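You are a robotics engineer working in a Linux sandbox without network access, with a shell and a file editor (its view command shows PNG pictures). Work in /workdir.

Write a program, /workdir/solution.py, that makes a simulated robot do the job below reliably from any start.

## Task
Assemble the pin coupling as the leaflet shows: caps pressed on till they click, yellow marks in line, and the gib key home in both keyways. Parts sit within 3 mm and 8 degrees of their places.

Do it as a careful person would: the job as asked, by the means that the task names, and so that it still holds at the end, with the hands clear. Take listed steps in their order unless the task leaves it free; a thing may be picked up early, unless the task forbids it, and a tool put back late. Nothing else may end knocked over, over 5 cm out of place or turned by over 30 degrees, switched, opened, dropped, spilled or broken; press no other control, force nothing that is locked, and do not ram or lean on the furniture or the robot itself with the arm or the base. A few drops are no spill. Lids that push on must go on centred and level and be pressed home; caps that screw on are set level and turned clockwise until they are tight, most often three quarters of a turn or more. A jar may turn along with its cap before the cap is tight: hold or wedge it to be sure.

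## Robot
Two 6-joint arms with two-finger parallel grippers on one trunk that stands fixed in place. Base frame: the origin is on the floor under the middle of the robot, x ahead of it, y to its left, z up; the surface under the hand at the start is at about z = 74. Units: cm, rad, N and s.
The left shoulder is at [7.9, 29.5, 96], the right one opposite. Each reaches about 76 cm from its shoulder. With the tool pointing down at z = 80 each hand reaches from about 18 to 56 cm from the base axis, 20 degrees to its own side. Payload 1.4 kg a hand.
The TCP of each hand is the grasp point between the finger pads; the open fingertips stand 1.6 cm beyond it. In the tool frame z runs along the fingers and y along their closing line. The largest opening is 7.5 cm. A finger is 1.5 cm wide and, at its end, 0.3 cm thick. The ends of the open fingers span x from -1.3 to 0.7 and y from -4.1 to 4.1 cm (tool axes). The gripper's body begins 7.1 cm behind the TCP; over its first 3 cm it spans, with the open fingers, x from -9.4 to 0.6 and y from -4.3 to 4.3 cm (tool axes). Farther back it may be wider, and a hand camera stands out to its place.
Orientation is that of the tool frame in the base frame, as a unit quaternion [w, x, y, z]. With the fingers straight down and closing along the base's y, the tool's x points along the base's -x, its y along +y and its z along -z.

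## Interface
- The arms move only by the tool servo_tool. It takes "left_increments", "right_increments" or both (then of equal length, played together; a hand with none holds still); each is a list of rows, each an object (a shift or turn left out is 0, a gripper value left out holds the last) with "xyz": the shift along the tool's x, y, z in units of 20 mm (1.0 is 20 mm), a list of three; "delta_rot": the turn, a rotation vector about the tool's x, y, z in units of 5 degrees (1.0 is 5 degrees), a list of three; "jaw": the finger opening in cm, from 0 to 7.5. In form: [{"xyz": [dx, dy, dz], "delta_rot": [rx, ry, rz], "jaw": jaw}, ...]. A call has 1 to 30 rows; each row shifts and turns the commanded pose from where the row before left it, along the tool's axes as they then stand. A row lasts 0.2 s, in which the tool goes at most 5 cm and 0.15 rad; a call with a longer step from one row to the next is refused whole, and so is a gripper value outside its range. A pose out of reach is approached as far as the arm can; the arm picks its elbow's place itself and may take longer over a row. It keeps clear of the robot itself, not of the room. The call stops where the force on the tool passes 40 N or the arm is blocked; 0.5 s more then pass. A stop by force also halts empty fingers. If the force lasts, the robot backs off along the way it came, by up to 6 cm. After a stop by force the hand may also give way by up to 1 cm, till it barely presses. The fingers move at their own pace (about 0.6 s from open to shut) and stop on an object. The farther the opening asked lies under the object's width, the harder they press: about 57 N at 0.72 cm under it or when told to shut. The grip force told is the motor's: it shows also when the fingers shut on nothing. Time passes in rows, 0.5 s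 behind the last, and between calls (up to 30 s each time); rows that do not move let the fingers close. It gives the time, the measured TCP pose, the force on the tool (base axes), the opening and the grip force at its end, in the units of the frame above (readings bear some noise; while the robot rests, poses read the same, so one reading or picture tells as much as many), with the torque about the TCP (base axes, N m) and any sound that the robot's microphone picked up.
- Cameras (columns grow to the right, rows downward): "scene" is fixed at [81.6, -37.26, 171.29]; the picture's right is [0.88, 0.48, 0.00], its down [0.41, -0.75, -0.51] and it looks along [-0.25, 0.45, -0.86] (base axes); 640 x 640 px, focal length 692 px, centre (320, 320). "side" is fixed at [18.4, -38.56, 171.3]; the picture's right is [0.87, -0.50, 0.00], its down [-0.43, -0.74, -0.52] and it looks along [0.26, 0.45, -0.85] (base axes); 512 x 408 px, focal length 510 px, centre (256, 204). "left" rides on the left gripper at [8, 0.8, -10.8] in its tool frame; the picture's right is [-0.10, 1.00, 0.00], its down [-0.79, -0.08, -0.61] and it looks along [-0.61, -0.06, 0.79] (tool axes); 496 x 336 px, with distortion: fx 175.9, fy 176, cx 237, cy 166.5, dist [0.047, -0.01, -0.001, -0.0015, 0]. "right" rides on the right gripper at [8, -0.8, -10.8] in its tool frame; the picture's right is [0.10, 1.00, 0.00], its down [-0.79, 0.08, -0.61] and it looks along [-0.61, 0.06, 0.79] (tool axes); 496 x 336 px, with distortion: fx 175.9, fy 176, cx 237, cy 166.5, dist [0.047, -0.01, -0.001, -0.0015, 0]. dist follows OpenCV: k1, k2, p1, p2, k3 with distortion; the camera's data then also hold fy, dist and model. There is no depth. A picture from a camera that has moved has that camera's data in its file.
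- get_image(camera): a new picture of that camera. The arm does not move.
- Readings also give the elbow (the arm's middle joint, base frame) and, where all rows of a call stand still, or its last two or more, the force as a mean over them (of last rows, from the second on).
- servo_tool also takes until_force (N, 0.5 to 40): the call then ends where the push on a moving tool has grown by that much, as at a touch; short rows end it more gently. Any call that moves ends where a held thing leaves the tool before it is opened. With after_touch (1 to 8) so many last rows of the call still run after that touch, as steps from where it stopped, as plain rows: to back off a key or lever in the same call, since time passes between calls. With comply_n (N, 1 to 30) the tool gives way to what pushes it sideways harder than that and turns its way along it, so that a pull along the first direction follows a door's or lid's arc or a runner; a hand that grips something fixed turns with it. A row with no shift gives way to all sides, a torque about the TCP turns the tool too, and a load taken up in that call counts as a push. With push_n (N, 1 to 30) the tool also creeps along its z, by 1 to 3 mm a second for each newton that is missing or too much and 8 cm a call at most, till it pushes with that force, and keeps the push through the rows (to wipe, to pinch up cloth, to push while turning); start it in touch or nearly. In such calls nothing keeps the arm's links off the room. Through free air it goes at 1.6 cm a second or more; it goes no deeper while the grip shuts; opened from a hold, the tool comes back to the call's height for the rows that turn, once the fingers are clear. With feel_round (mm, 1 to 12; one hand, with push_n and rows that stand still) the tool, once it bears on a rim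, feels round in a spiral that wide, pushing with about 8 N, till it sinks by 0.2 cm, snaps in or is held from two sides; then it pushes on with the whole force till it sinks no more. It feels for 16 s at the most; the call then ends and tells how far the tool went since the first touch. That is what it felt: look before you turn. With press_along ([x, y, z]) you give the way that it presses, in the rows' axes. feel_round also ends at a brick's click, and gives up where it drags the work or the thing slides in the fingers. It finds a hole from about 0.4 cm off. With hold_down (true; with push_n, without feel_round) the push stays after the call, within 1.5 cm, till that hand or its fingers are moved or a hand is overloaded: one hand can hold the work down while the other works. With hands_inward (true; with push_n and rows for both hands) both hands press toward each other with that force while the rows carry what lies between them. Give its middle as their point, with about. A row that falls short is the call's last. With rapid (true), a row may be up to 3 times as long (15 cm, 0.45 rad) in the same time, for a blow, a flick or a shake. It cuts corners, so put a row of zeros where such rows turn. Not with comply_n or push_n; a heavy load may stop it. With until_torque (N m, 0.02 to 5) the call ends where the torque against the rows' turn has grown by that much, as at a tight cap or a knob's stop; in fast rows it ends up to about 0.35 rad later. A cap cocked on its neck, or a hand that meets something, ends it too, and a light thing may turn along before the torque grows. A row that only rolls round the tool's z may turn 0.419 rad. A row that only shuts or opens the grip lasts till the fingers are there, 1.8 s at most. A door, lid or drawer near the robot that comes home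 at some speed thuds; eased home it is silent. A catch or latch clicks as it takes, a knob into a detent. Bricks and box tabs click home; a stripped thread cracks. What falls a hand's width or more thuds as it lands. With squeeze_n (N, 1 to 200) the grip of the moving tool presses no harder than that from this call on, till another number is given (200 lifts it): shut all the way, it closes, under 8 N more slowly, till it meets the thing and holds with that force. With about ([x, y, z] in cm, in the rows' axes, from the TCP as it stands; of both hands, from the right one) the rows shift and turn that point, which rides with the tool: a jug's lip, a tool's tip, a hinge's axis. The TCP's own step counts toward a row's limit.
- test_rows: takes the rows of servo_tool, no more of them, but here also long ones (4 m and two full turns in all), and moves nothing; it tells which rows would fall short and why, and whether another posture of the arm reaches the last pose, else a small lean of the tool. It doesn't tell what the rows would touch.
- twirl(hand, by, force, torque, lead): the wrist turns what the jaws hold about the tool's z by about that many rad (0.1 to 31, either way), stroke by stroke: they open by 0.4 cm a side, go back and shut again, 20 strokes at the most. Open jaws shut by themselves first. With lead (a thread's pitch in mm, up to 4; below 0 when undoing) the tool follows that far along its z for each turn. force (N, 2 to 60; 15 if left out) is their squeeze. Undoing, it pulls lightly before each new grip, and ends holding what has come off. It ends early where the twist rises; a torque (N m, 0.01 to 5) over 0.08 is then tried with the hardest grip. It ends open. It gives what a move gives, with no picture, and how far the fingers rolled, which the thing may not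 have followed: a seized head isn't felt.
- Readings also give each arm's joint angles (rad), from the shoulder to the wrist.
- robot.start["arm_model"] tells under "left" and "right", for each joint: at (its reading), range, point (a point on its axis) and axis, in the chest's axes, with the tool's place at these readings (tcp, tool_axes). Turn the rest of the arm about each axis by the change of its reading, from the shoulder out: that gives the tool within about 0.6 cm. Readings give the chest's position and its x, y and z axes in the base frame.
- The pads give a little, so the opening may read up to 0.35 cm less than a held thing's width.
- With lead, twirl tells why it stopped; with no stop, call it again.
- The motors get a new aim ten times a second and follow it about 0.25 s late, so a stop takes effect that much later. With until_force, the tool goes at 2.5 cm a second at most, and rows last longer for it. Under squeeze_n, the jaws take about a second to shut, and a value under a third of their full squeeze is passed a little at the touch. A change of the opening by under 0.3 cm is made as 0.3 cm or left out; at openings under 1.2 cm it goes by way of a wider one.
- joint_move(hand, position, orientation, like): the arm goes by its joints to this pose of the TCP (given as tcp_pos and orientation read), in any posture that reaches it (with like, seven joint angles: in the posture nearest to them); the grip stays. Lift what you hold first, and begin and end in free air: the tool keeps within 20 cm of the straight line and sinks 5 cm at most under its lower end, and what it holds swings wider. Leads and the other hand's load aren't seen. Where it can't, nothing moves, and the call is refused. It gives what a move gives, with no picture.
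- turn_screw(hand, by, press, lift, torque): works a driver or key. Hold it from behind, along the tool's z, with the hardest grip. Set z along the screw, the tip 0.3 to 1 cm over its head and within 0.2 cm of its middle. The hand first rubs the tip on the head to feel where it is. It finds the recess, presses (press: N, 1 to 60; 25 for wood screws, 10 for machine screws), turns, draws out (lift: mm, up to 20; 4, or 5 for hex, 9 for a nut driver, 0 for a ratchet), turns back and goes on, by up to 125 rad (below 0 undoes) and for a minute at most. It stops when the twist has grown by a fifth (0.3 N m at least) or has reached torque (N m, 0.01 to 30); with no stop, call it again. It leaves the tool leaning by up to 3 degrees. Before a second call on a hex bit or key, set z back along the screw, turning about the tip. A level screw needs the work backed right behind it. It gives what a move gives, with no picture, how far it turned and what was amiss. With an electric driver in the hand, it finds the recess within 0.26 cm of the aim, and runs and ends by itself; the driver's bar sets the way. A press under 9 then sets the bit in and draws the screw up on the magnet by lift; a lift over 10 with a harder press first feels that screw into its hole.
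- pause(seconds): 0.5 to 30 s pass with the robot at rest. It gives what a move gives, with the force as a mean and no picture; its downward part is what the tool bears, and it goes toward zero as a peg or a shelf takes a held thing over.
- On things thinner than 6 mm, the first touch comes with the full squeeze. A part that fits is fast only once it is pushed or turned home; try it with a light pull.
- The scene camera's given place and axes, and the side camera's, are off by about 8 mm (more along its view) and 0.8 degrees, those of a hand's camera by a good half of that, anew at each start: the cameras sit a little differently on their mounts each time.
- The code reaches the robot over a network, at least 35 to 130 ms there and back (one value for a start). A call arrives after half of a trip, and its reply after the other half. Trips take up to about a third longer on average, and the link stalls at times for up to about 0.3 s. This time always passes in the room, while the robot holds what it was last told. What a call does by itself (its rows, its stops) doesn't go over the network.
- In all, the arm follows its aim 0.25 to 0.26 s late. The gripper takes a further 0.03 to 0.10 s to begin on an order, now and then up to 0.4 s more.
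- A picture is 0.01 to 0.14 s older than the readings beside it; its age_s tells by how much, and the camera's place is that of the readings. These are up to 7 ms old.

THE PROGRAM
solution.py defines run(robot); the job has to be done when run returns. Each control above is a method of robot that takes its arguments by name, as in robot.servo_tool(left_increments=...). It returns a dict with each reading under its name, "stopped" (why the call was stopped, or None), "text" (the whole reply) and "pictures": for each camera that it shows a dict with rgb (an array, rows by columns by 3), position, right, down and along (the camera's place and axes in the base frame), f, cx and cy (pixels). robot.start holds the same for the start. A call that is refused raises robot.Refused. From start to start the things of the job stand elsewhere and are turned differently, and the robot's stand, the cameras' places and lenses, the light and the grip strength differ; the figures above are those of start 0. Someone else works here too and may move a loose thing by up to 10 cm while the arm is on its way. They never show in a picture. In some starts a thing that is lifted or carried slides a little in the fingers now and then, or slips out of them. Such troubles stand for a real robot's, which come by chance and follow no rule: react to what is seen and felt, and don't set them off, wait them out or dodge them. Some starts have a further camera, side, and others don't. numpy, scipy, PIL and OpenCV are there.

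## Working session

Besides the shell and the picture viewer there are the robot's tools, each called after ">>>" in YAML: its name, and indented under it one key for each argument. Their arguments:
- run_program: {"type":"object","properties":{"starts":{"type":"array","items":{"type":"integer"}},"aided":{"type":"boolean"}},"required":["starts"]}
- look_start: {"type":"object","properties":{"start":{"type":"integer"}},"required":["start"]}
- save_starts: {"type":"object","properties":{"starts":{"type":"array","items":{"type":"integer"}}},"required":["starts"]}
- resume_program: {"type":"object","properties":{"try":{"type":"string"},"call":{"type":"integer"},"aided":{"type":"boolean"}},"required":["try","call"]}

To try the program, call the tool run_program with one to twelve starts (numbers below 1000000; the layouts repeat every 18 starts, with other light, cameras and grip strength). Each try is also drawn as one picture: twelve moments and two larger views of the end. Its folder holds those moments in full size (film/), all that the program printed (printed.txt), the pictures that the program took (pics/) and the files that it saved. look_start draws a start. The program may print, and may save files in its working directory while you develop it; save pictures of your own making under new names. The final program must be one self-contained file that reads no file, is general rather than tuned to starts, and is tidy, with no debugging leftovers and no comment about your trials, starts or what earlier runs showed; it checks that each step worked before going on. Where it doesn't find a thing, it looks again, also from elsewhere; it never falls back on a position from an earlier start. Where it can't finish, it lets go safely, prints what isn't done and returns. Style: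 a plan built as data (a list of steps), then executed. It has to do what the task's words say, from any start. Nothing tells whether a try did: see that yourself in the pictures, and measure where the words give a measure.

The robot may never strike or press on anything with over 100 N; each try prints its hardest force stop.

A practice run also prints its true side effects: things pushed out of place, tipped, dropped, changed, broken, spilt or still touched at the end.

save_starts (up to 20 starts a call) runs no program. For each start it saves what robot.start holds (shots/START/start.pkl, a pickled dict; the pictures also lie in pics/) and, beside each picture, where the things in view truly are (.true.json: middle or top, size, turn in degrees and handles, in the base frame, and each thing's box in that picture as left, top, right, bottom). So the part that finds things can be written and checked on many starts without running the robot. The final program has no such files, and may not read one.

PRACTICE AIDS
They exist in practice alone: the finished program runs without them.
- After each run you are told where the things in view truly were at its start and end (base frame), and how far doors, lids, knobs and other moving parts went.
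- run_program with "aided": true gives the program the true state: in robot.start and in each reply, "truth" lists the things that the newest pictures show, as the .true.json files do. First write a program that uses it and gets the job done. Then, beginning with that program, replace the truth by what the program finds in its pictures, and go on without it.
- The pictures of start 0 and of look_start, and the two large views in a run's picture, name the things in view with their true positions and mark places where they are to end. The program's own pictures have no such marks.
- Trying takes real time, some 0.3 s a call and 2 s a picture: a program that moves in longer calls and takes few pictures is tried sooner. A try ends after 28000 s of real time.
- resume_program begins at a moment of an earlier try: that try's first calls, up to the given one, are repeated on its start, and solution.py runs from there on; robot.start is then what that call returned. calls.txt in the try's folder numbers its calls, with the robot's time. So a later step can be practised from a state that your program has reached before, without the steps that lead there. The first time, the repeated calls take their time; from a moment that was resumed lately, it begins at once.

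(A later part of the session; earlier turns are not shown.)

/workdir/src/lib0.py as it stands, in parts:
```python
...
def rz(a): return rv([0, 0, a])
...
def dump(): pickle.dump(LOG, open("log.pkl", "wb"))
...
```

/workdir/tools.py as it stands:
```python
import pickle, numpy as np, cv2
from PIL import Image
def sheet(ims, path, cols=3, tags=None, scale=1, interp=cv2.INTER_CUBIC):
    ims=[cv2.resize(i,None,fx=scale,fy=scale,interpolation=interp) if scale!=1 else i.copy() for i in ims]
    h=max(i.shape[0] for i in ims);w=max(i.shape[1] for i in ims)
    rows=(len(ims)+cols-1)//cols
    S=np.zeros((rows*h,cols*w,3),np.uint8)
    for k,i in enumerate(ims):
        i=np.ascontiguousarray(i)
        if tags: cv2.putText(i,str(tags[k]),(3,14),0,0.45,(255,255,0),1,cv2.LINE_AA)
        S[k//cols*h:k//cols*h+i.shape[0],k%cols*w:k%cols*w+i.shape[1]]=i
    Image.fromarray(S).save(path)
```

View /workdir/v/a.png

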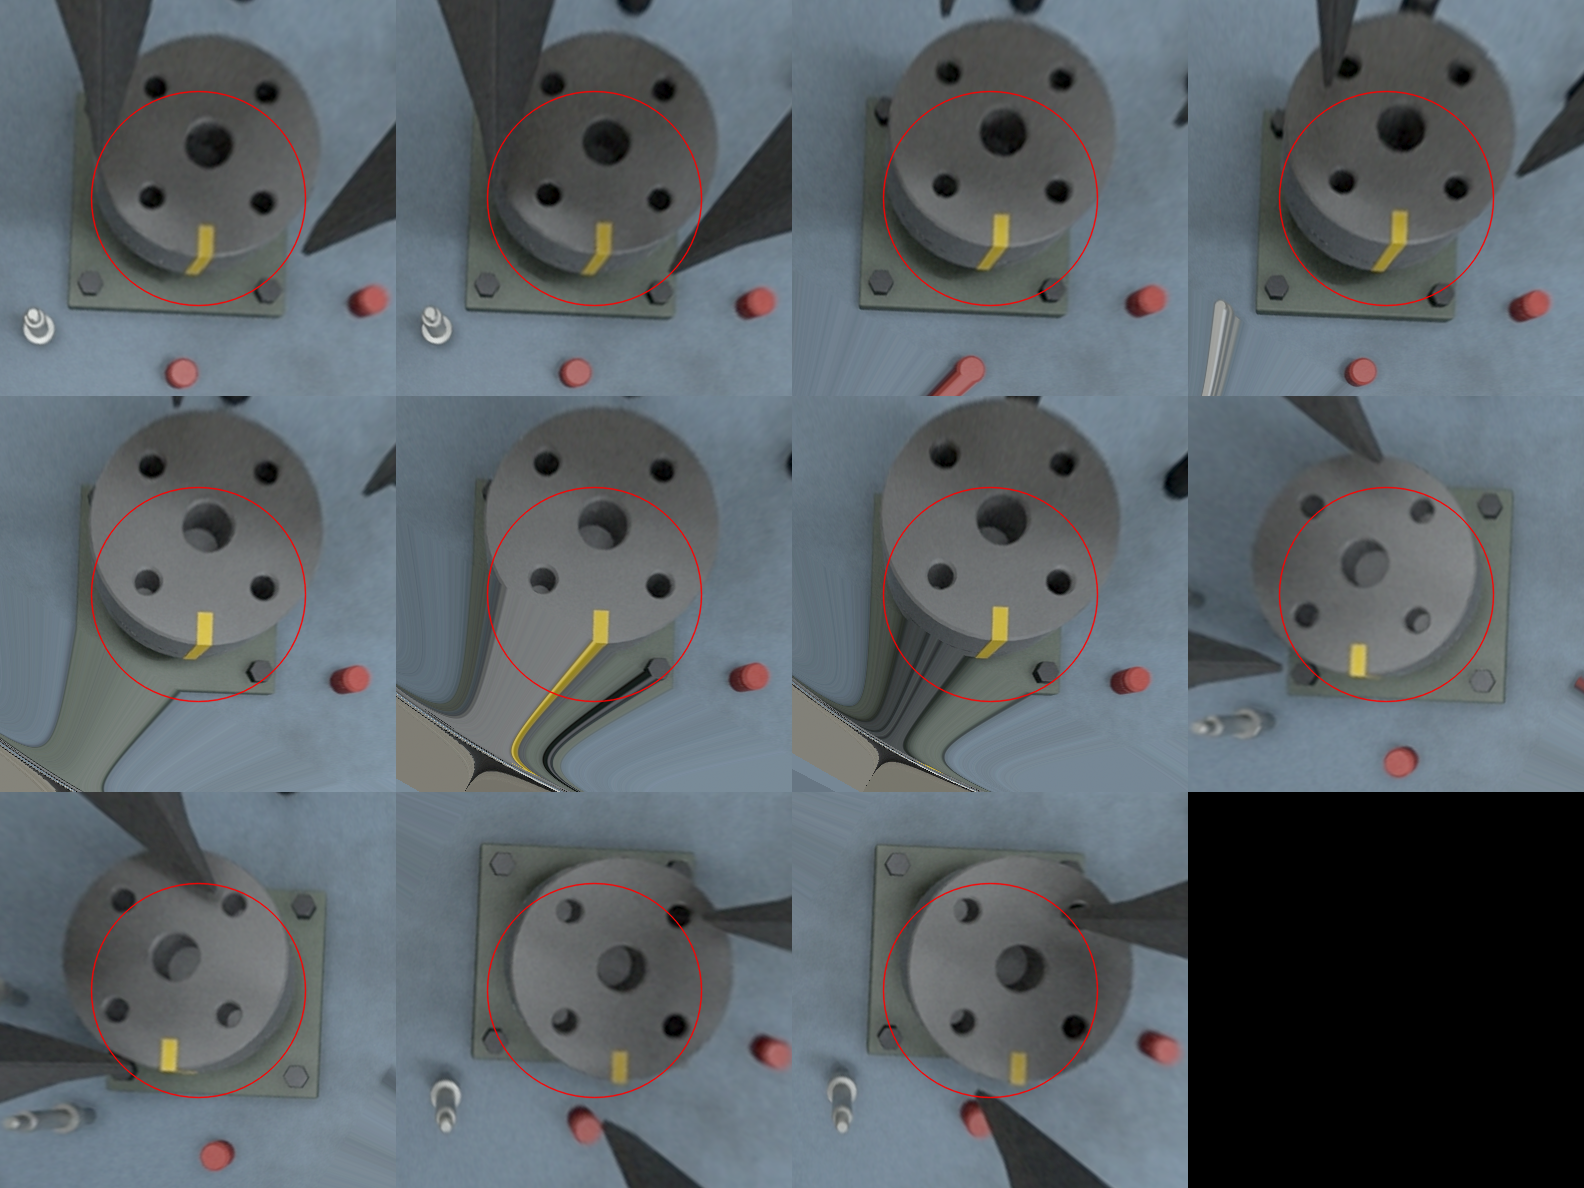

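```bash
cd /workdir; cat > src/geo.py <<'E'
import math
import numpy as np
import cv2
from scipy.spatial.transform import Rotation

rad, deg = math.radians, math.degrees
norm = np.linalg.norm
X, Y, Z = np.eye(3)


# ---------------------------------------------------------------- poses (4 x 4, cm)

def turn(v):
    return cv2.Rodrigues(np.array(v, float))[0]


def turn_of(R):
    return Rotation.from_matrix(R).as_rotvec()


def pose(p=(0, 0, 0), R=None):
    T = np.eye(4)
    T[:3, 3] = p
    if R is not None:
        T[:3, :3] = R
    return T


def inv(T):
    return pose(-T[:3, :3].T @ T[:3, 3], T[:3, :3].T)


def carry(T, points):
    return np.asarray(points, float) @ T[:3, :3].T + T[:3, 3]


def twist(d):
    """The small motion with the shift d[:3] and the rotation vector d[3:]."""
    return pose(d[:3], turn(d[3:]))


def twist_of(T):
    return np.r_[T[:3, 3], turn_of(T[:3, :3])]


def shifted(T, by):
    return pose(T[:3, 3] + by, T[:3, :3])


def unit(v):
    return v / np.maximum(norm(v, axis=-1, keepdims=True), 1e-9)


def wrap(a):
    return (a + math.pi) % (2 * math.pi) - math.pi


def adjoint(T):
    """Takes a twist in the frame T to the same twist in T's parent frame."""
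    A = np.zeros((6, 6))
    A[:3, :3] = A[3:, 3:] = T[:3, :3]
    A[:3, 3:] = np.cross(T[:3, 3], T[:3, :3].T).T
    return A
E
cat > src/shape.py <<'E'


# ---------------------------------------------------------------- shapes

class Drum:
    """An upright cylinder, less its holes."""

    def __init__(self, r, z0, z1, at=(0, 0), holes=()):
        self.r, self.z0, self.z1, self.at, self.holes = r, z0, z1, np.array(at, float), holes

    def span(self, o, d, grow):
        q, e = o[:, :2] - self.at, d[:, :2]
        a, b = (e * e).sum(1) + 1e-12, (q * e).sum(1)
        disc = b * b - a * ((q * q).sum(1) - (self.r + grow) ** 2)
        root = np.sqrt(np.maximum(disc, 0))
        dz = np.where(abs(d[:, 2]) < 1e-9, 1e-9, d[:, 2])
        u, v = (self.z0 - grow - o[:, 2]) / dz, (self.z1 + grow - o[:, 2]) / dz
        near = np.maximum((-b - root) / a, np.minimum(u, v))
        far = np.minimum((-b + root) / a, np.maximum(u, v))
        return near, np.where(disc > 0, far, near - 1)


class Hull:
    """The convex hull of some points, less its holes."""

    def __init__(self, points, holes=()):
        self.points, self.holes = np.array(points, float), holes
        self.planes = np.unique(ConvexHull(self.points).equations.round(6), axis=0)

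    def span(self, o, d, grow):
        out = o @ self.planes[:, :3].T + self.planes[:, 3] - grow
        rate = d @ self.planes[:, :3].T
        t = -out / np.where(abs(rate) < 1e-9, 1e-9, rate)
        return np.where(rate < -1e-9, t, -1e9).max(1), np.where(rate >= -1e-9, t, 1e9).min(1)


def block(xs, ys, zs, holes=()):
    return Hull([(x, y, z) for x in xs for y in ys for z in zs], holes)


class Shape:
    """Solids that hide what is behind them, and the edges that they show in a picture."""

    def __init__(self):
        self.solids, self.rims, self.walls, self.lines = [], [], [], []

    def drum(self, r, z0, z1, bevel=(0, 0), at=(0, 0), holes=(), foot=True, tag="body"):
        """Adds a cylinder; bevel gives the chamfers of its lower and upper rims."""
        self.solids.append(Drum(r, z0, z1, at, holes))
        self.walls.append((r, z0 + bevel[0], z1 - bevel[1], at, tag))
        self.rims.append((r, z1, at, 1, 1, bevel[1], tag))
        if foot:
            self.rims.append((r, z0, at, 1, -1, bevel[0], tag))
        return self

    def mouth(self, r, z, at=(0, 0), up=1, bevel=0, tag="hole"):
        self.rims.append((r, z, at, -1, up, bevel, tag))
        return self

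    def path(self, *points, tag="body"):
        self.lines += [(np.array(a, float), np.array(b, float), tag) for a, b in zip(points, points[1:])]
        return self

    def hides(self, o, d, reach, grow=-0.04):
        """Which of the rays from o along d meet the shape within their reach."""
        hidden = np.zeros(len(o), bool)
        for solid in self.solids:
            near, far = solid.span(o, d, grow)
            near, far = np.maximum(near, 0.03), np.minimum(far, reach)
            hit = far > near
            if solid.holes and hit.any():
                spans = [hole.span(o, d, 0.05 + max(grow, 0)) for hole in solid.holes]
                for a, b in spans + spans[::-1]:
                    near = np.where((a <= near) & (b > near), b, near)
                hit = far > near
            hidden |= hit
        return hidden

    def edges(self, eye, step):
        """Points on the edges as seen from eye, their tangents, their tags, and which are creases."""
        points, tangents, tags, creases = [], [], [], []

        def add(p, t, tag, crease):
            points.append(p)
            tangents.append(np.broadcast_to(t, p.shape))
            tags.extend([tag] * len(p))
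            creases.append(np.broadcast_to(crease, len(p)))

        def along(a, b):
            n = max(1, int(norm(b - a) / step))
            return a + (b - a) * ((np.arange(n) + 0.5) / n)[:, None]

        for r, z, at, out, up, bevel, tag in self.rims:
            n = max(10, int(2 * math.pi * r / step))
            a = (np.arange(n) + 0.5) * 2 * math.pi / n
            radial = np.c_[np.cos(a), np.sin(a), np.zeros(n)]
            p = np.r_[at, z] + r * radial
            flat, side = up * (eye - p)[:, 2], out * ((eye - p) * radial).sum(1)
            crease = (flat > 0) & (side > 0)
            share = np.where(crease, 0.5, (flat > 0) != (flat + side > 0))[:, None]
            p = p - bevel * (share * out * radial + (1 - share) * up * Z)
            keep = (flat > 0) | (side > 0)
            add(p[keep], np.cross(Z, radial)[keep], tag, crease[keep])
        for r, z0, z1, at, tag in self.walls:
            v = eye[:2] - at
            if norm(v) > 1.5 * r:
                for sign in (1, -1):
                    a = math.atan2(v[1], v[0]) + sign * math.acos(r / norm(v))
                    xy = at + r * np.array([math.cos(a), math.sin(a)])
                    add(along(np.r_[xy, z0], np.r_[xy, z1]), Z, tag, False)
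        for a, b, tag in self.lines:
            add(along(a, b), unit(b - a), tag, False)
        return np.vstack(points), np.vstack(tangents), np.array(tags), np.concatenate(creases)
E
cat > ana.py <<'E'
exec(open('/workdir/src/lib0.py').read())
from tools import *
from scipy.spatial import ConvexHull
exec(open('/workdir/src/geo.py').read()); exec(open('/workdir/src/shape.py').read())
from scipy.optimize import least_squares
class Cam:
    def __init__(s, pic):
        s.rgb=pic['rgb']; s.f=np.array([pic['f'],pic.get('fy',pic['f'])]); s.c=np.array([pic['cx'],pic['cy']])-PIXOFF
        s.d=np.array(pic.get('dist',np.zeros(5)),float)
        R=np.c_[pic['right'],pic['down'],pic['along']]; u,_,vt=np.linalg.svd(R); s.T=pose(pic['position'],u@vt); s.T0=s.T.copy()
        s.img=s.rgb.astype(np.float32)
    def proj(s,P,T=None):
        T=s.T if T is None else T
        c=(P-T[:3,3])@T[:3,:3]; x=c[...,0]/c[...,2]; y=c[...,1]/c[...,2]; r2=x*x+y*y
        k1,k2,p1,p2,k3=s.d; g=1+r2*(k1+r2*(k2+r2*k3))
        return np.stack([x*g+2*p1*x*y+p2*(r2+2*x*x),y*g+p1*(r2+2*y*y)+2*p2*x*y],-1)*s.f+s.c
    def ray(s,uv):
        K=np.array([[s.f[0],0,s.c[0]],[0,s.f[1],s.c[1]],[0,0,1]])
        n=cv2.undistortPoints(np.array(uv,float).reshape(-1,1,2),K,s.d).reshape(-1,2)
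        return np.c_[n,np.ones(len(n))]@s.T[:3,:3].T
    def hit(s,uv,z):
        r=s.ray(uv); return s.T[:3,3]+r*((z-s.T[2,3])/r[:,2])[:,None]
    def sample(s,uv):
        sh=uv.shape[:-1]; m=uv.reshape(-1,sh[-1],2).astype(np.float32)
        return cv2.remap(s.img,m[...,0],m[...,1],cv2.INTER_CUBIC,borderMode=cv2.BORDER_REPLICATE).reshape(*sh,3)
    def rect(s,c,z,half,res=30):
        g=np.arange(-half,half,1/res); P=np.stack(np.broadcast_arrays(c[0]-g[:,None],c[1]-g[None,:],z),-1)
        return np.clip(s.sample(s.proj(P)),0,255).astype(np.uint8)
    def slab(s,c,half,z0,z1,res=60):
        "picture on the upright plane through c that faces the camera"
        v=np.r_[np.array(c[:2])-s.T[:2,3],0]; u=unit(np.cross(v,Z))
        g=np.arange(-half,half,1/res); zz=np.arange(z1,z0,-1/res)
        P=np.r_[c[:2],0]+g[None,:,None]*u+zz[:,None,None]*Z
        return np.clip(s.sample(s.proj(P)),0,255).astype(np.uint8)
PIXOFF=0.5
def visible(cam,shape,T,step=0.2,others=()):
    eye=carry(inv(T),cam.T[:3,3]); P,t,tags,cr=shape.edges(eye,step)
    d=eye-P; L=norm(d,axis=1); keep=~shape.hides(P,d/L[:,None],L)
    W=carry(T,P)
    for sh,To in others:
        q=carry(inv(To),W); d=carry(inv(To),cam.T[:3,3])-q; keep&=~sh.hides(q,unit(d),L)
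    uv=cam.proj(W); h,w=cam.rgb.shape[:2]
    keep&=(uv>3).all(1)&(uv<[w-4,h-4]).all(1)&((W-cam.T[:3,3])@cam.T[:3,2]>1)
    tt=unit(cam.proj(W+0.01*t@T[:3,:3].T)-uv); n=np.c_[-tt[:,1],tt[:,0]]
    return keep,P,uv,n,tags,cr
def search(cam,uv,n,R):
    s=np.arange(-R-1,R+1.01,0.25); t=np.c_[n[:,1],-n[:,0]]
    prof=sum(cam.sample(uv[:,None]+s[None,:,None]*n[:,None]+k*t[:,None]) for k in (-0.7,0,0.7))/3
    g=norm(prof[:,4:]-prof[:,:-4],axis=2); s=s[2:-2]
    pk=(g[:,1:-1]>=g[:,:-2])&(g[:,1:-1]>=g[:,2:])
    sc=np.where(pk,np.sqrt(g[:,1:-1])*np.exp(-0.5*(s[1:-1]/R)**2),0); i=sc.argmax(1)+1; k=np.arange(len(i))
    a,b,c=g[k,i-1],g[k,i],g[k,i+1]
    return s[i]+0.25*0.5*(a-c)/np.minimum(a-2*b+c,-1e-6),b*(sc.max(1)>0)
def overlay(cam,items,S=6,pad=12,flip=True,box=None):
    U=[]
    for sh,T in items:
        k,P,uv,n,tags,cr=visible(cam,sh,T,0.12,[x for x in items if x[0] is not sh]); U.append(uv[k])
    U=np.vstack(U); x0,y0=np.maximum(U.min(0)-pad,0).astype(int); x1,y1=(U.max(0)+pad).astype(int)
    if box: x0,y0,x1,y1=box
    im=(255*(cam.rgb[y0:y1,x0:x1]/255.)**0.7).astype(np.uint8)
    if S>20: S=S/max(im.shape[:2])
    im=cv2.resize(im,None,fx=S,fy=S,interpolation=cv2.INTER_CUBIC)
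    for u in U: cv2.circle(im,tuple((((u-[x0,y0]+0.5)*S-0.5)*16).astype(int)),12,(0,255,0),-1,cv2.LINE_AA,4)
    return im[::-1,::-1] if flip else im
def basef(d):
    s=Shape(); H=[(d['hr']*math.cos(a),d['hr']*math.sin(a)) for a in np.radians([45,135,225,315])]
    top=d['top']
    s.drum(d['R'],top-d['th'],top,(0.0,d['bev']),holes=[Drum(d['h'],top-1.2,9,at) for at in H]+[Drum(d['c'],top-1,9)],tag='rim')
    for at in H: s.mouth(d['h'],top,at,bevel=d['hb'])
    s.mouth(d['c'],top,bevel=d['hb'],tag='bore')
    w=d['mw']; s.path((d['R']-.1,w,top),(d['m0'],w,top),(d['m0'],-w,top),(d['R']-.1,-w,top),tag='mark')
    p=d['p']; s.path(*[(p*x,p*y,0.8) for x,y in ((1,1),(-1,1),(-1,-1),(1,-1),(1,1))],tag='plate')
    s.solids+=[block((-p,p),(-p,p),(0,0.8)),Drum(3,0.8,top-1)]
    return s
E
python3 - <<'E'
exec(open('/workdir/ana.py').read())
L=pickle.load(open('runs/004_start0/log.pkl','rb'))
# hand-picked features in the rectified views (z=78): holes near-left, near-right, far-left, far-right, centre, bolt
pk={0:[(151,196),(263,202),(155,87),(267,92),(208,144)],1:[(152,194),(264,199),(156,84),(268,89),(209,141)],2:[(153,186),(266,192),(156,73),(269,79),(211,132)],
3:[(155,182),(269,188),(159,68),(273,74),(213,128)],4:[(147,186),(263,191),(151,70),(266,76),(208,129)],5:[(147,184),(263,190),(150,67),(266,74),(207,128)],6:[(148,180),(266,186),(152,59),(271,67),(209,124)],
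7:[(117,220),(230,224),(124,110),(235,115),(176,167)],8:[(117,218),(230,222),(123,109),(235,113),(177,164)],9:[(168,228),(280,235),(173,118),(284,123),(225,175)],10:[(170,229),(282,235),(174,118),(285,123),(227,175)]}
dims=dict(R=4.9,th=1.4,top=4.6,bev=0.1,hr=3.4,h=0.55,c=0.95,hb=0.06,mw=0.33,m0=3.5,p=6)
B=pose((50.5,8.5,74),rz(rad(178)))
cams=[]
for i,px in pk.items():
    c=Cam(L[i]['pic']); px=np.array(px,float)
    uv=c.proj(np.c_[49.7+9-px[:,1]/22,9+9-px[:,0]/22,np.full(5,78)])
    k=dims['hr']/2**.5; M=carry(B,[(k,-k,4.6),(k,k,4.6),(-k,-k,4.6),(-k,k,4.6),(0,0,4.6)])
    r=least_squares(lambda d:np.r_[(c.proj(M,c.T0@twist(d))-uv).ravel(),d[:3]/1,d[3:]/0.1],np.zeros(6))
    c.T=c.T0@twist(r.x); cams.append(c); print(i,r.x[:3],np.degrees(r.x[3:]),r.cost)
sheet([overlay(c,[(basef(dims),B)],480) for c in cams],'v/a.png',4)
pickle.dump([c.T for c in cams],open('/tmp/T.pkl','wb'))
E
```

```text
0 [-0.65 -0.72 -0.26] [ 0.01 -0.42 -0.55] 0.9439636662860373
1 [-0.74 -0.78 -0.37] [-0.08 -0.29 -0.34] 0.9475436832266704
2 [-0.57 -0.84 -0.63] [-0.24 -1.01 -0.87] 0.9407977114813594
3 [-0.75 -0.8  -0.75] [-0.18 -0.52 -0.7 ] 1.1063434202598823
4 [-0.95 -0.92 -0.66] [-0.33 -0.65 -0.68] 1.4917272743324712
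5 [-0.81 -1.   -0.83] [-0.83 -0.98 -1.38] 1.4130681079167182
6 [-0.97 -0.79 -0.85] [-0.18 -0.61 -1.25] 1.337556949657922
7 [ 0.16 -0.57 -0.5 ] [ 1.38 -1.2  -1.15] 0.5945627598928247
8 [ 0.29 -0.71 -0.63] [ 0.97 -1.63 -1.02] 0.8665085602715501
9 [-0.36  0.11  0.06] [ 0.99 -0.3  -0.9 ] 0.34506919960494176
10 [-0.57  0.06 -0.03] [ 0.96  0.16 -0.31] 0.40175261024422565
```

View /workdir/v/a.png

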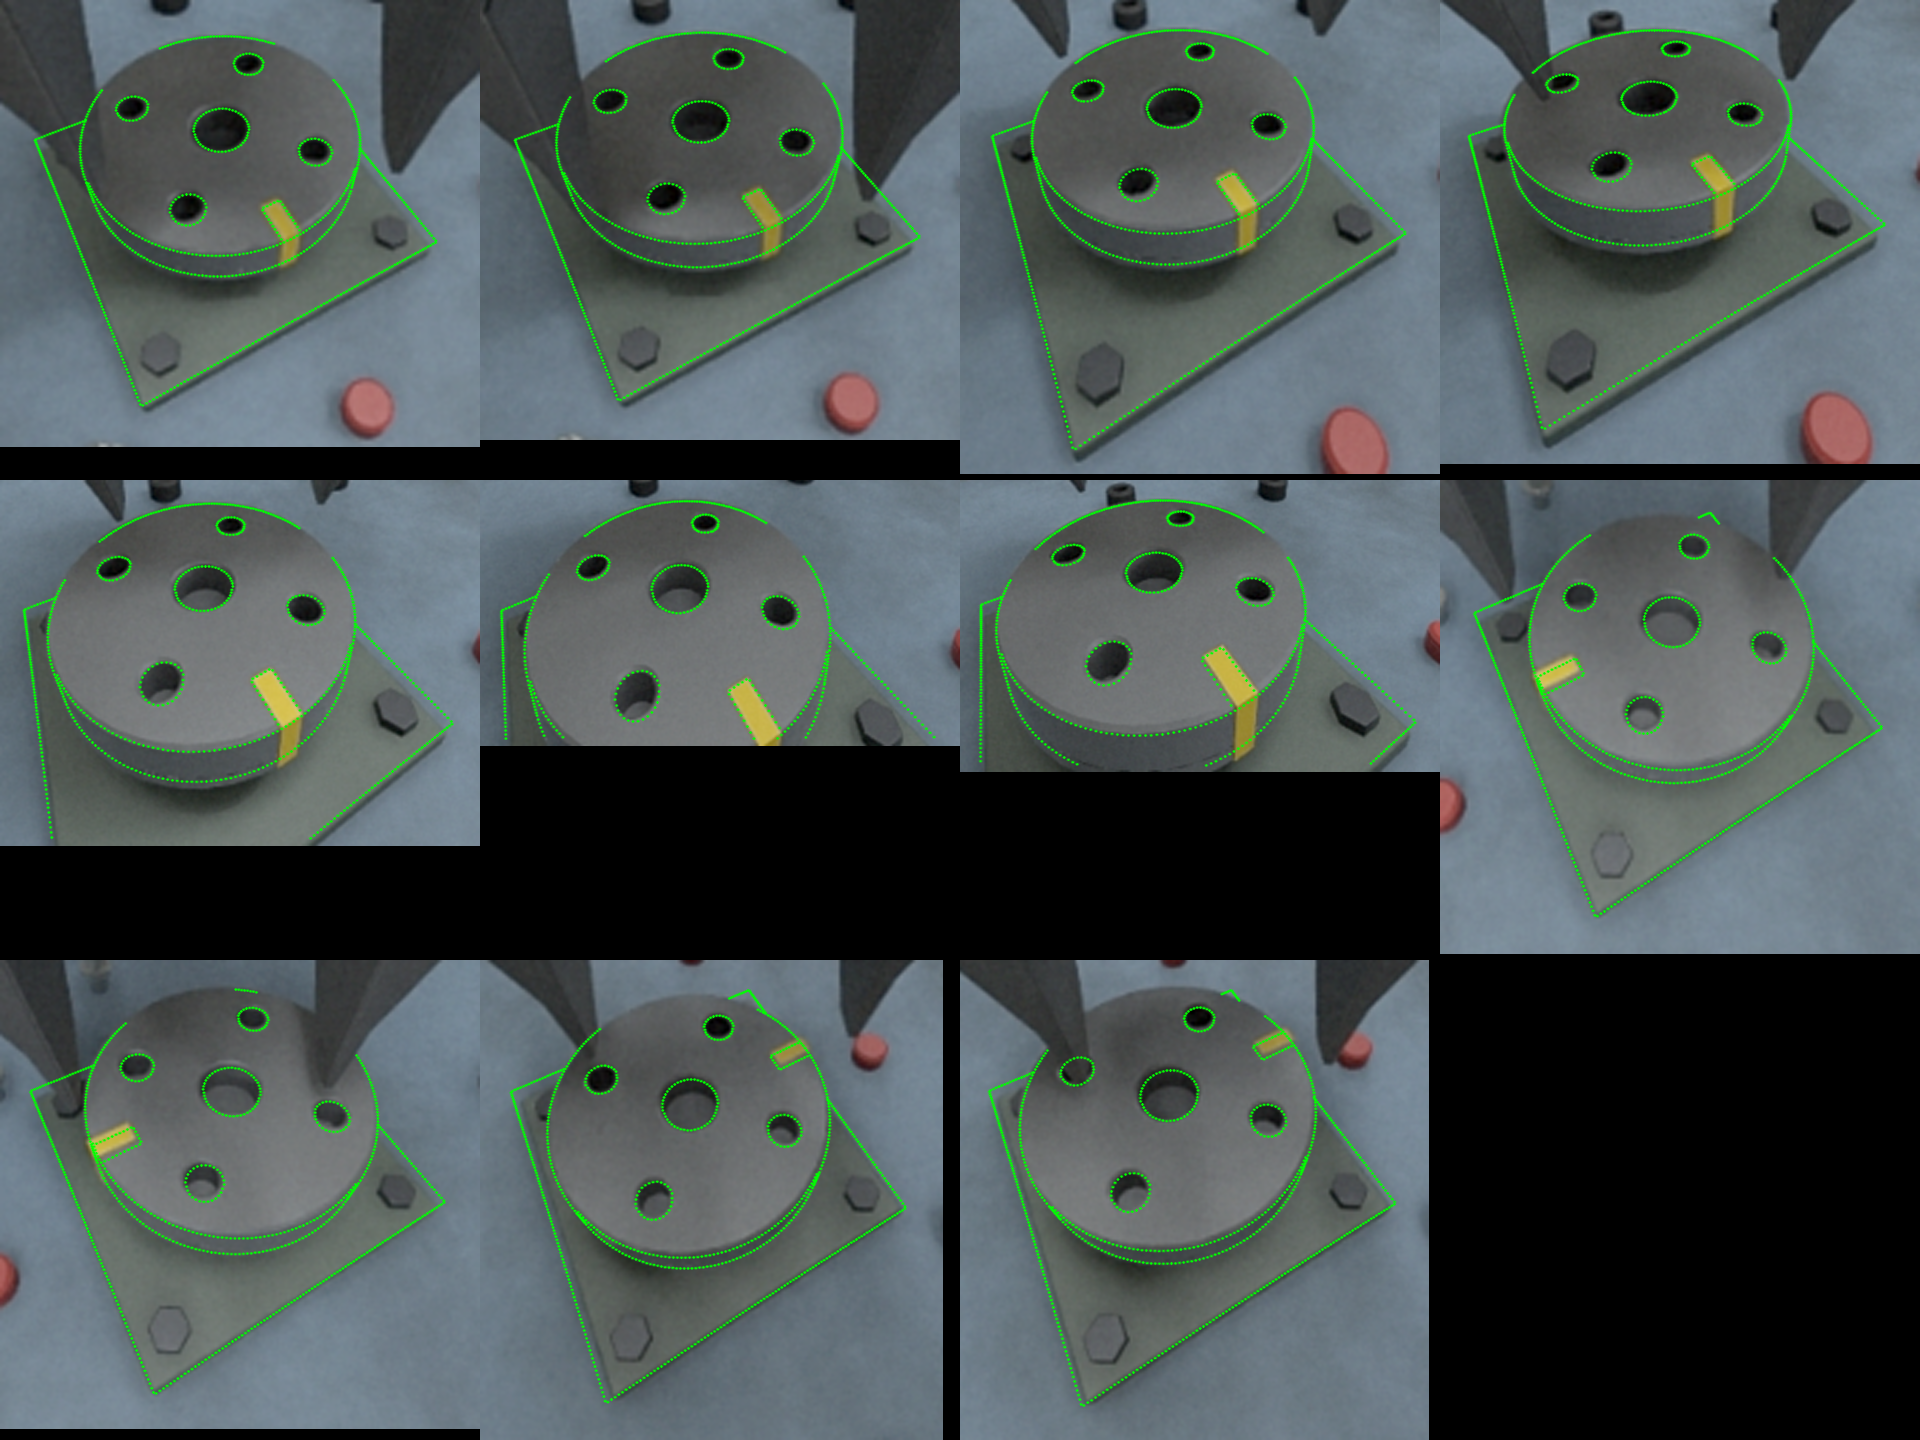

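```bash
cd /workdir; python3 - <<'E'
import re
s=open('src/shape.py').read()
s=s.replace('''        """Points on the edges as seen from eye, their tangents, their tags, and which are creases."""
        points, tangents, tags, creases = [], [], [], []

        def add(p, t, tag, crease):
            points.append(p)
''','''        """Points on the edges that eye sees: places, tangents, tags, and which of them are creases."""
        points, corners, tangents, tags, creases = [], [], [], [], []

        def add(p, corner, t, tag, crease):
            points.append(p)
            corners.append(corner)
''')
s=s.replace('''            p = p - bevel * (share * out * radial + (1 - share) * up * Z)
            keep = (flat > 0) | (side > 0)
            add(p[keep], np.cross(Z, radial)[keep], tag, crease[keep])''','''            q = p - bevel * (share * out * radial + (1 - share) * up * Z)
            keep = (flat > 0) | (side > 0)
            add(q[keep], p[keep], np.cross(Z, radial)[keep], tag, crease[keep])''')
s=s.replace('''                    add(along(np.r_[xy, z0], np.r_[xy, z1]), Z, tag, False)''','''                    p = along(np.r_[xy, z0], np.r_[xy, z1])
                    add(p, p, Z, tag, False)''')
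s=s.replace('''            add(along(a, b), unit(b - a), tag, False)
        return np.vstack(points), np.vstack(tangents), np.array(tags), np.concatenate(creases)''','''            add(along(a, b), along(a, b), unit(b - a), tag, False)
        corners = np.vstack(corners)
        seen = ~self.hides(corners, unit(eye - corners), norm(eye - corners, axis=1))
        return np.vstack(points)[seen], np.vstack(tangents)[seen], np.array(tags)[seen], np.concatenate(creases)[seen]''')
open('src/shape.py','w').write(s)
s=open('ana.py').read()
s=s.replace("keep=~shape.hides(P,d/L[:,None],L)","keep=np.ones(len(P),bool)")
s+='''
def dimfit(make,dims,free,cams,poses,mode,iters=(3,2,1.5,1.2,1.2),prior=(1,0.1),step=0.1,skip=()):
    """fit dims and, per view, the object's pose; poses: object pose per view (world)"""
    dims=dict(dims)
    for R in iters:
      for rep in range(2):
        rows=[];res=[];nv=len(cams);N=len(free)+6*nv
        sh=make(dims); pert=[make({**dims,k:dims[k]+1e-4}) for k in free]
        for i,(c,T) in enumerate(zip(cams,poses)):
            keep,P,uv,n,tags,cr=visible(c,sh,T,step)
            off,g=search(c,uv,n,R)
            J=np.zeros((len(P),N))
            for j,ps in enumerate(pert):
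                P2=ps.edges(carry(inv(T),c.T[:3,3]),step)[0]
                if len(P2)!=len(P):
                    from scipy.spatial import cKDTree
                    dd,ii=cKDTree(P2).query(P); P2=np.where((dd<5e-4)[:,None],P2[ii],P)
                J[:,j]=((c.proj(carry(T,P2))-uv)*n).sum(1)/1e-4
            for j in range(6):
                J[:,len(free)+6*i+j]=((c.proj(carry(T@twist(np.eye(6)[j]*1e-4),P))-uv)*n).sum(1)/1e-4
            w=keep*np.minimum(g/15,1)/(1+(off/(0.35*R))**2)*np.where(cr,0.6,1)*~np.isin(tags,skip)
            rows.append(J*w[:,None]**.5);res.append(off*w**.5)
        A=np.vstack(rows);b=np.concatenate(res)
        lam=np.r_[np.full(len(free),3.0),np.tile(mode,nv)]
        H=A.T@A+np.diag(lam);d=np.linalg.solve(H,A.T@b)
        for j,k in enumerate(free): dims[k]+=d[j]
        poses=[T@twist(d[len(free)+6*i:][:6]) for i,T in enumerate(poses)]
    sd=np.sqrt(np.diag(np.linalg.inv(H)))*0.5
    print(' '.join(f'{k}={dims[k]:.3f}({sd[j]:.3f})' for j,k in enumerate(free)),'rms',np.sqrt((b**2).sum()/(b!=0).sum()))
    return dims,poses
'''
open('ana.py','w').write(s)
E
python3 - <<'E'
exec(open('/workdir/ana.py').read())
L=pickle.load(open('runs/004_start0/log.pkl','rb'))
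dims=dict(R=4.9,th=1.6,top=4.6,bev=0.1,hr=3.4,h=0.55,c=0.95,hb=0.06,mw=0.33,m0=3.5,p=5.75)
B=pose((50.5,8.5,74),rz(rad(178)))
for PIXOFF in (0,0.5):
  cams=[Cam(l['pic']) for l in L[:11]]
  for c,T in zip(cams,pickle.load(open('/tmp/T.pkl','rb'))): c.T=T
  d,poses=dimfit(basef,dims,['th','top','hr','h','c','mw','m0','p','bev'],cams,[B]*11,[1]*6,(3,3,2,1.5,1.2,1.2))
for c,T in zip(cams,poses):
    c.T=B@inv(T)@c.T; e=twist_of(inv(c.T0)@c.T); print(c.T[:3,3]-c.T0[:3,3],np.degrees(c.T0[:3,:3]@e[3:]),'|',e[:3],np.degrees(e[3:]))
sheet([overlay(c,[(basef(d),B)],640) for c in cams[2:8]],'v/a.png',3)
E
```

```text
th=1.833(0.007) top=5.161(0.005) hr=3.417(0.003) h=0.497(0.002) c=1.009(0.003) mw=0.312(0.003) m0=3.537(0.006) p=5.994(0.003) bev=0.026(0.005) rms 0.19734312156394873
th=1.835(0.007) top=5.185(0.005) hr=3.416(0.003) h=0.497(0.002) c=1.010(0.003) mw=0.312(0.003) m0=3.537(0.006) p=5.996(0.003) bev=0.028(0.005) rms 0.19490412280363495
[-1.3  -0.1   0.17] [-0.92 -0.5   0.2 ] | [-0.76 -0.74 -0.78] [-0.9  -0.3  -0.47]
[-1.39 -0.1   0.21] [-0.89 -0.64  0.21] | [-0.81 -0.77 -0.87] [-1.01 -0.21 -0.43]
[-1.43 -0.01  0.06] [-1.32 -0.2  -0.15] | [-0.74 -0.58 -1.08] [-0.85 -0.65 -0.81]
[-1.44 -0.14  0.09] [-1.17 -0.18  0.01] | [-0.85 -0.52 -1.05] [-0.75 -0.46 -0.79]
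[-1.46 -0.27  0.07] [-1.08 -0.08 -0.14] | [-0.98 -0.51 -1.  ] [-0.63 -0.58 -0.69]
[-1.47 -0.2  -0.  ] [-1.3   0.11 -0.45] | [-0.92 -0.41 -1.09] [-0.58 -0.84 -0.92]
[-1.5  -0.27  0.02] [-1.25  0.07 -0.24] | [-0.98 -0.38 -1.09] [-0.58 -0.62 -0.95]
[-0.78 -1.1   0.54] [-0.86 -1.57  0.29] | [ 0.09 -0.73 -1.25] [-0.08 -1.24 -1.32]
[-0.71 -1.07  0.51] [-0.93 -1.41  0.29] | [ 0.05 -0.7  -1.19] [ 0.06 -1.16 -1.26]
[-0.64  0.58  0.73] [ 0.14 -1.05  0.22] | [-0.84  0.31 -0.68] [0.66 0.79 0.33]
[-0.73  0.69  0.63] [-0.16 -1.32  0.47] | [-0.98  0.22 -0.64] [0.55 1.25 0.37]
```

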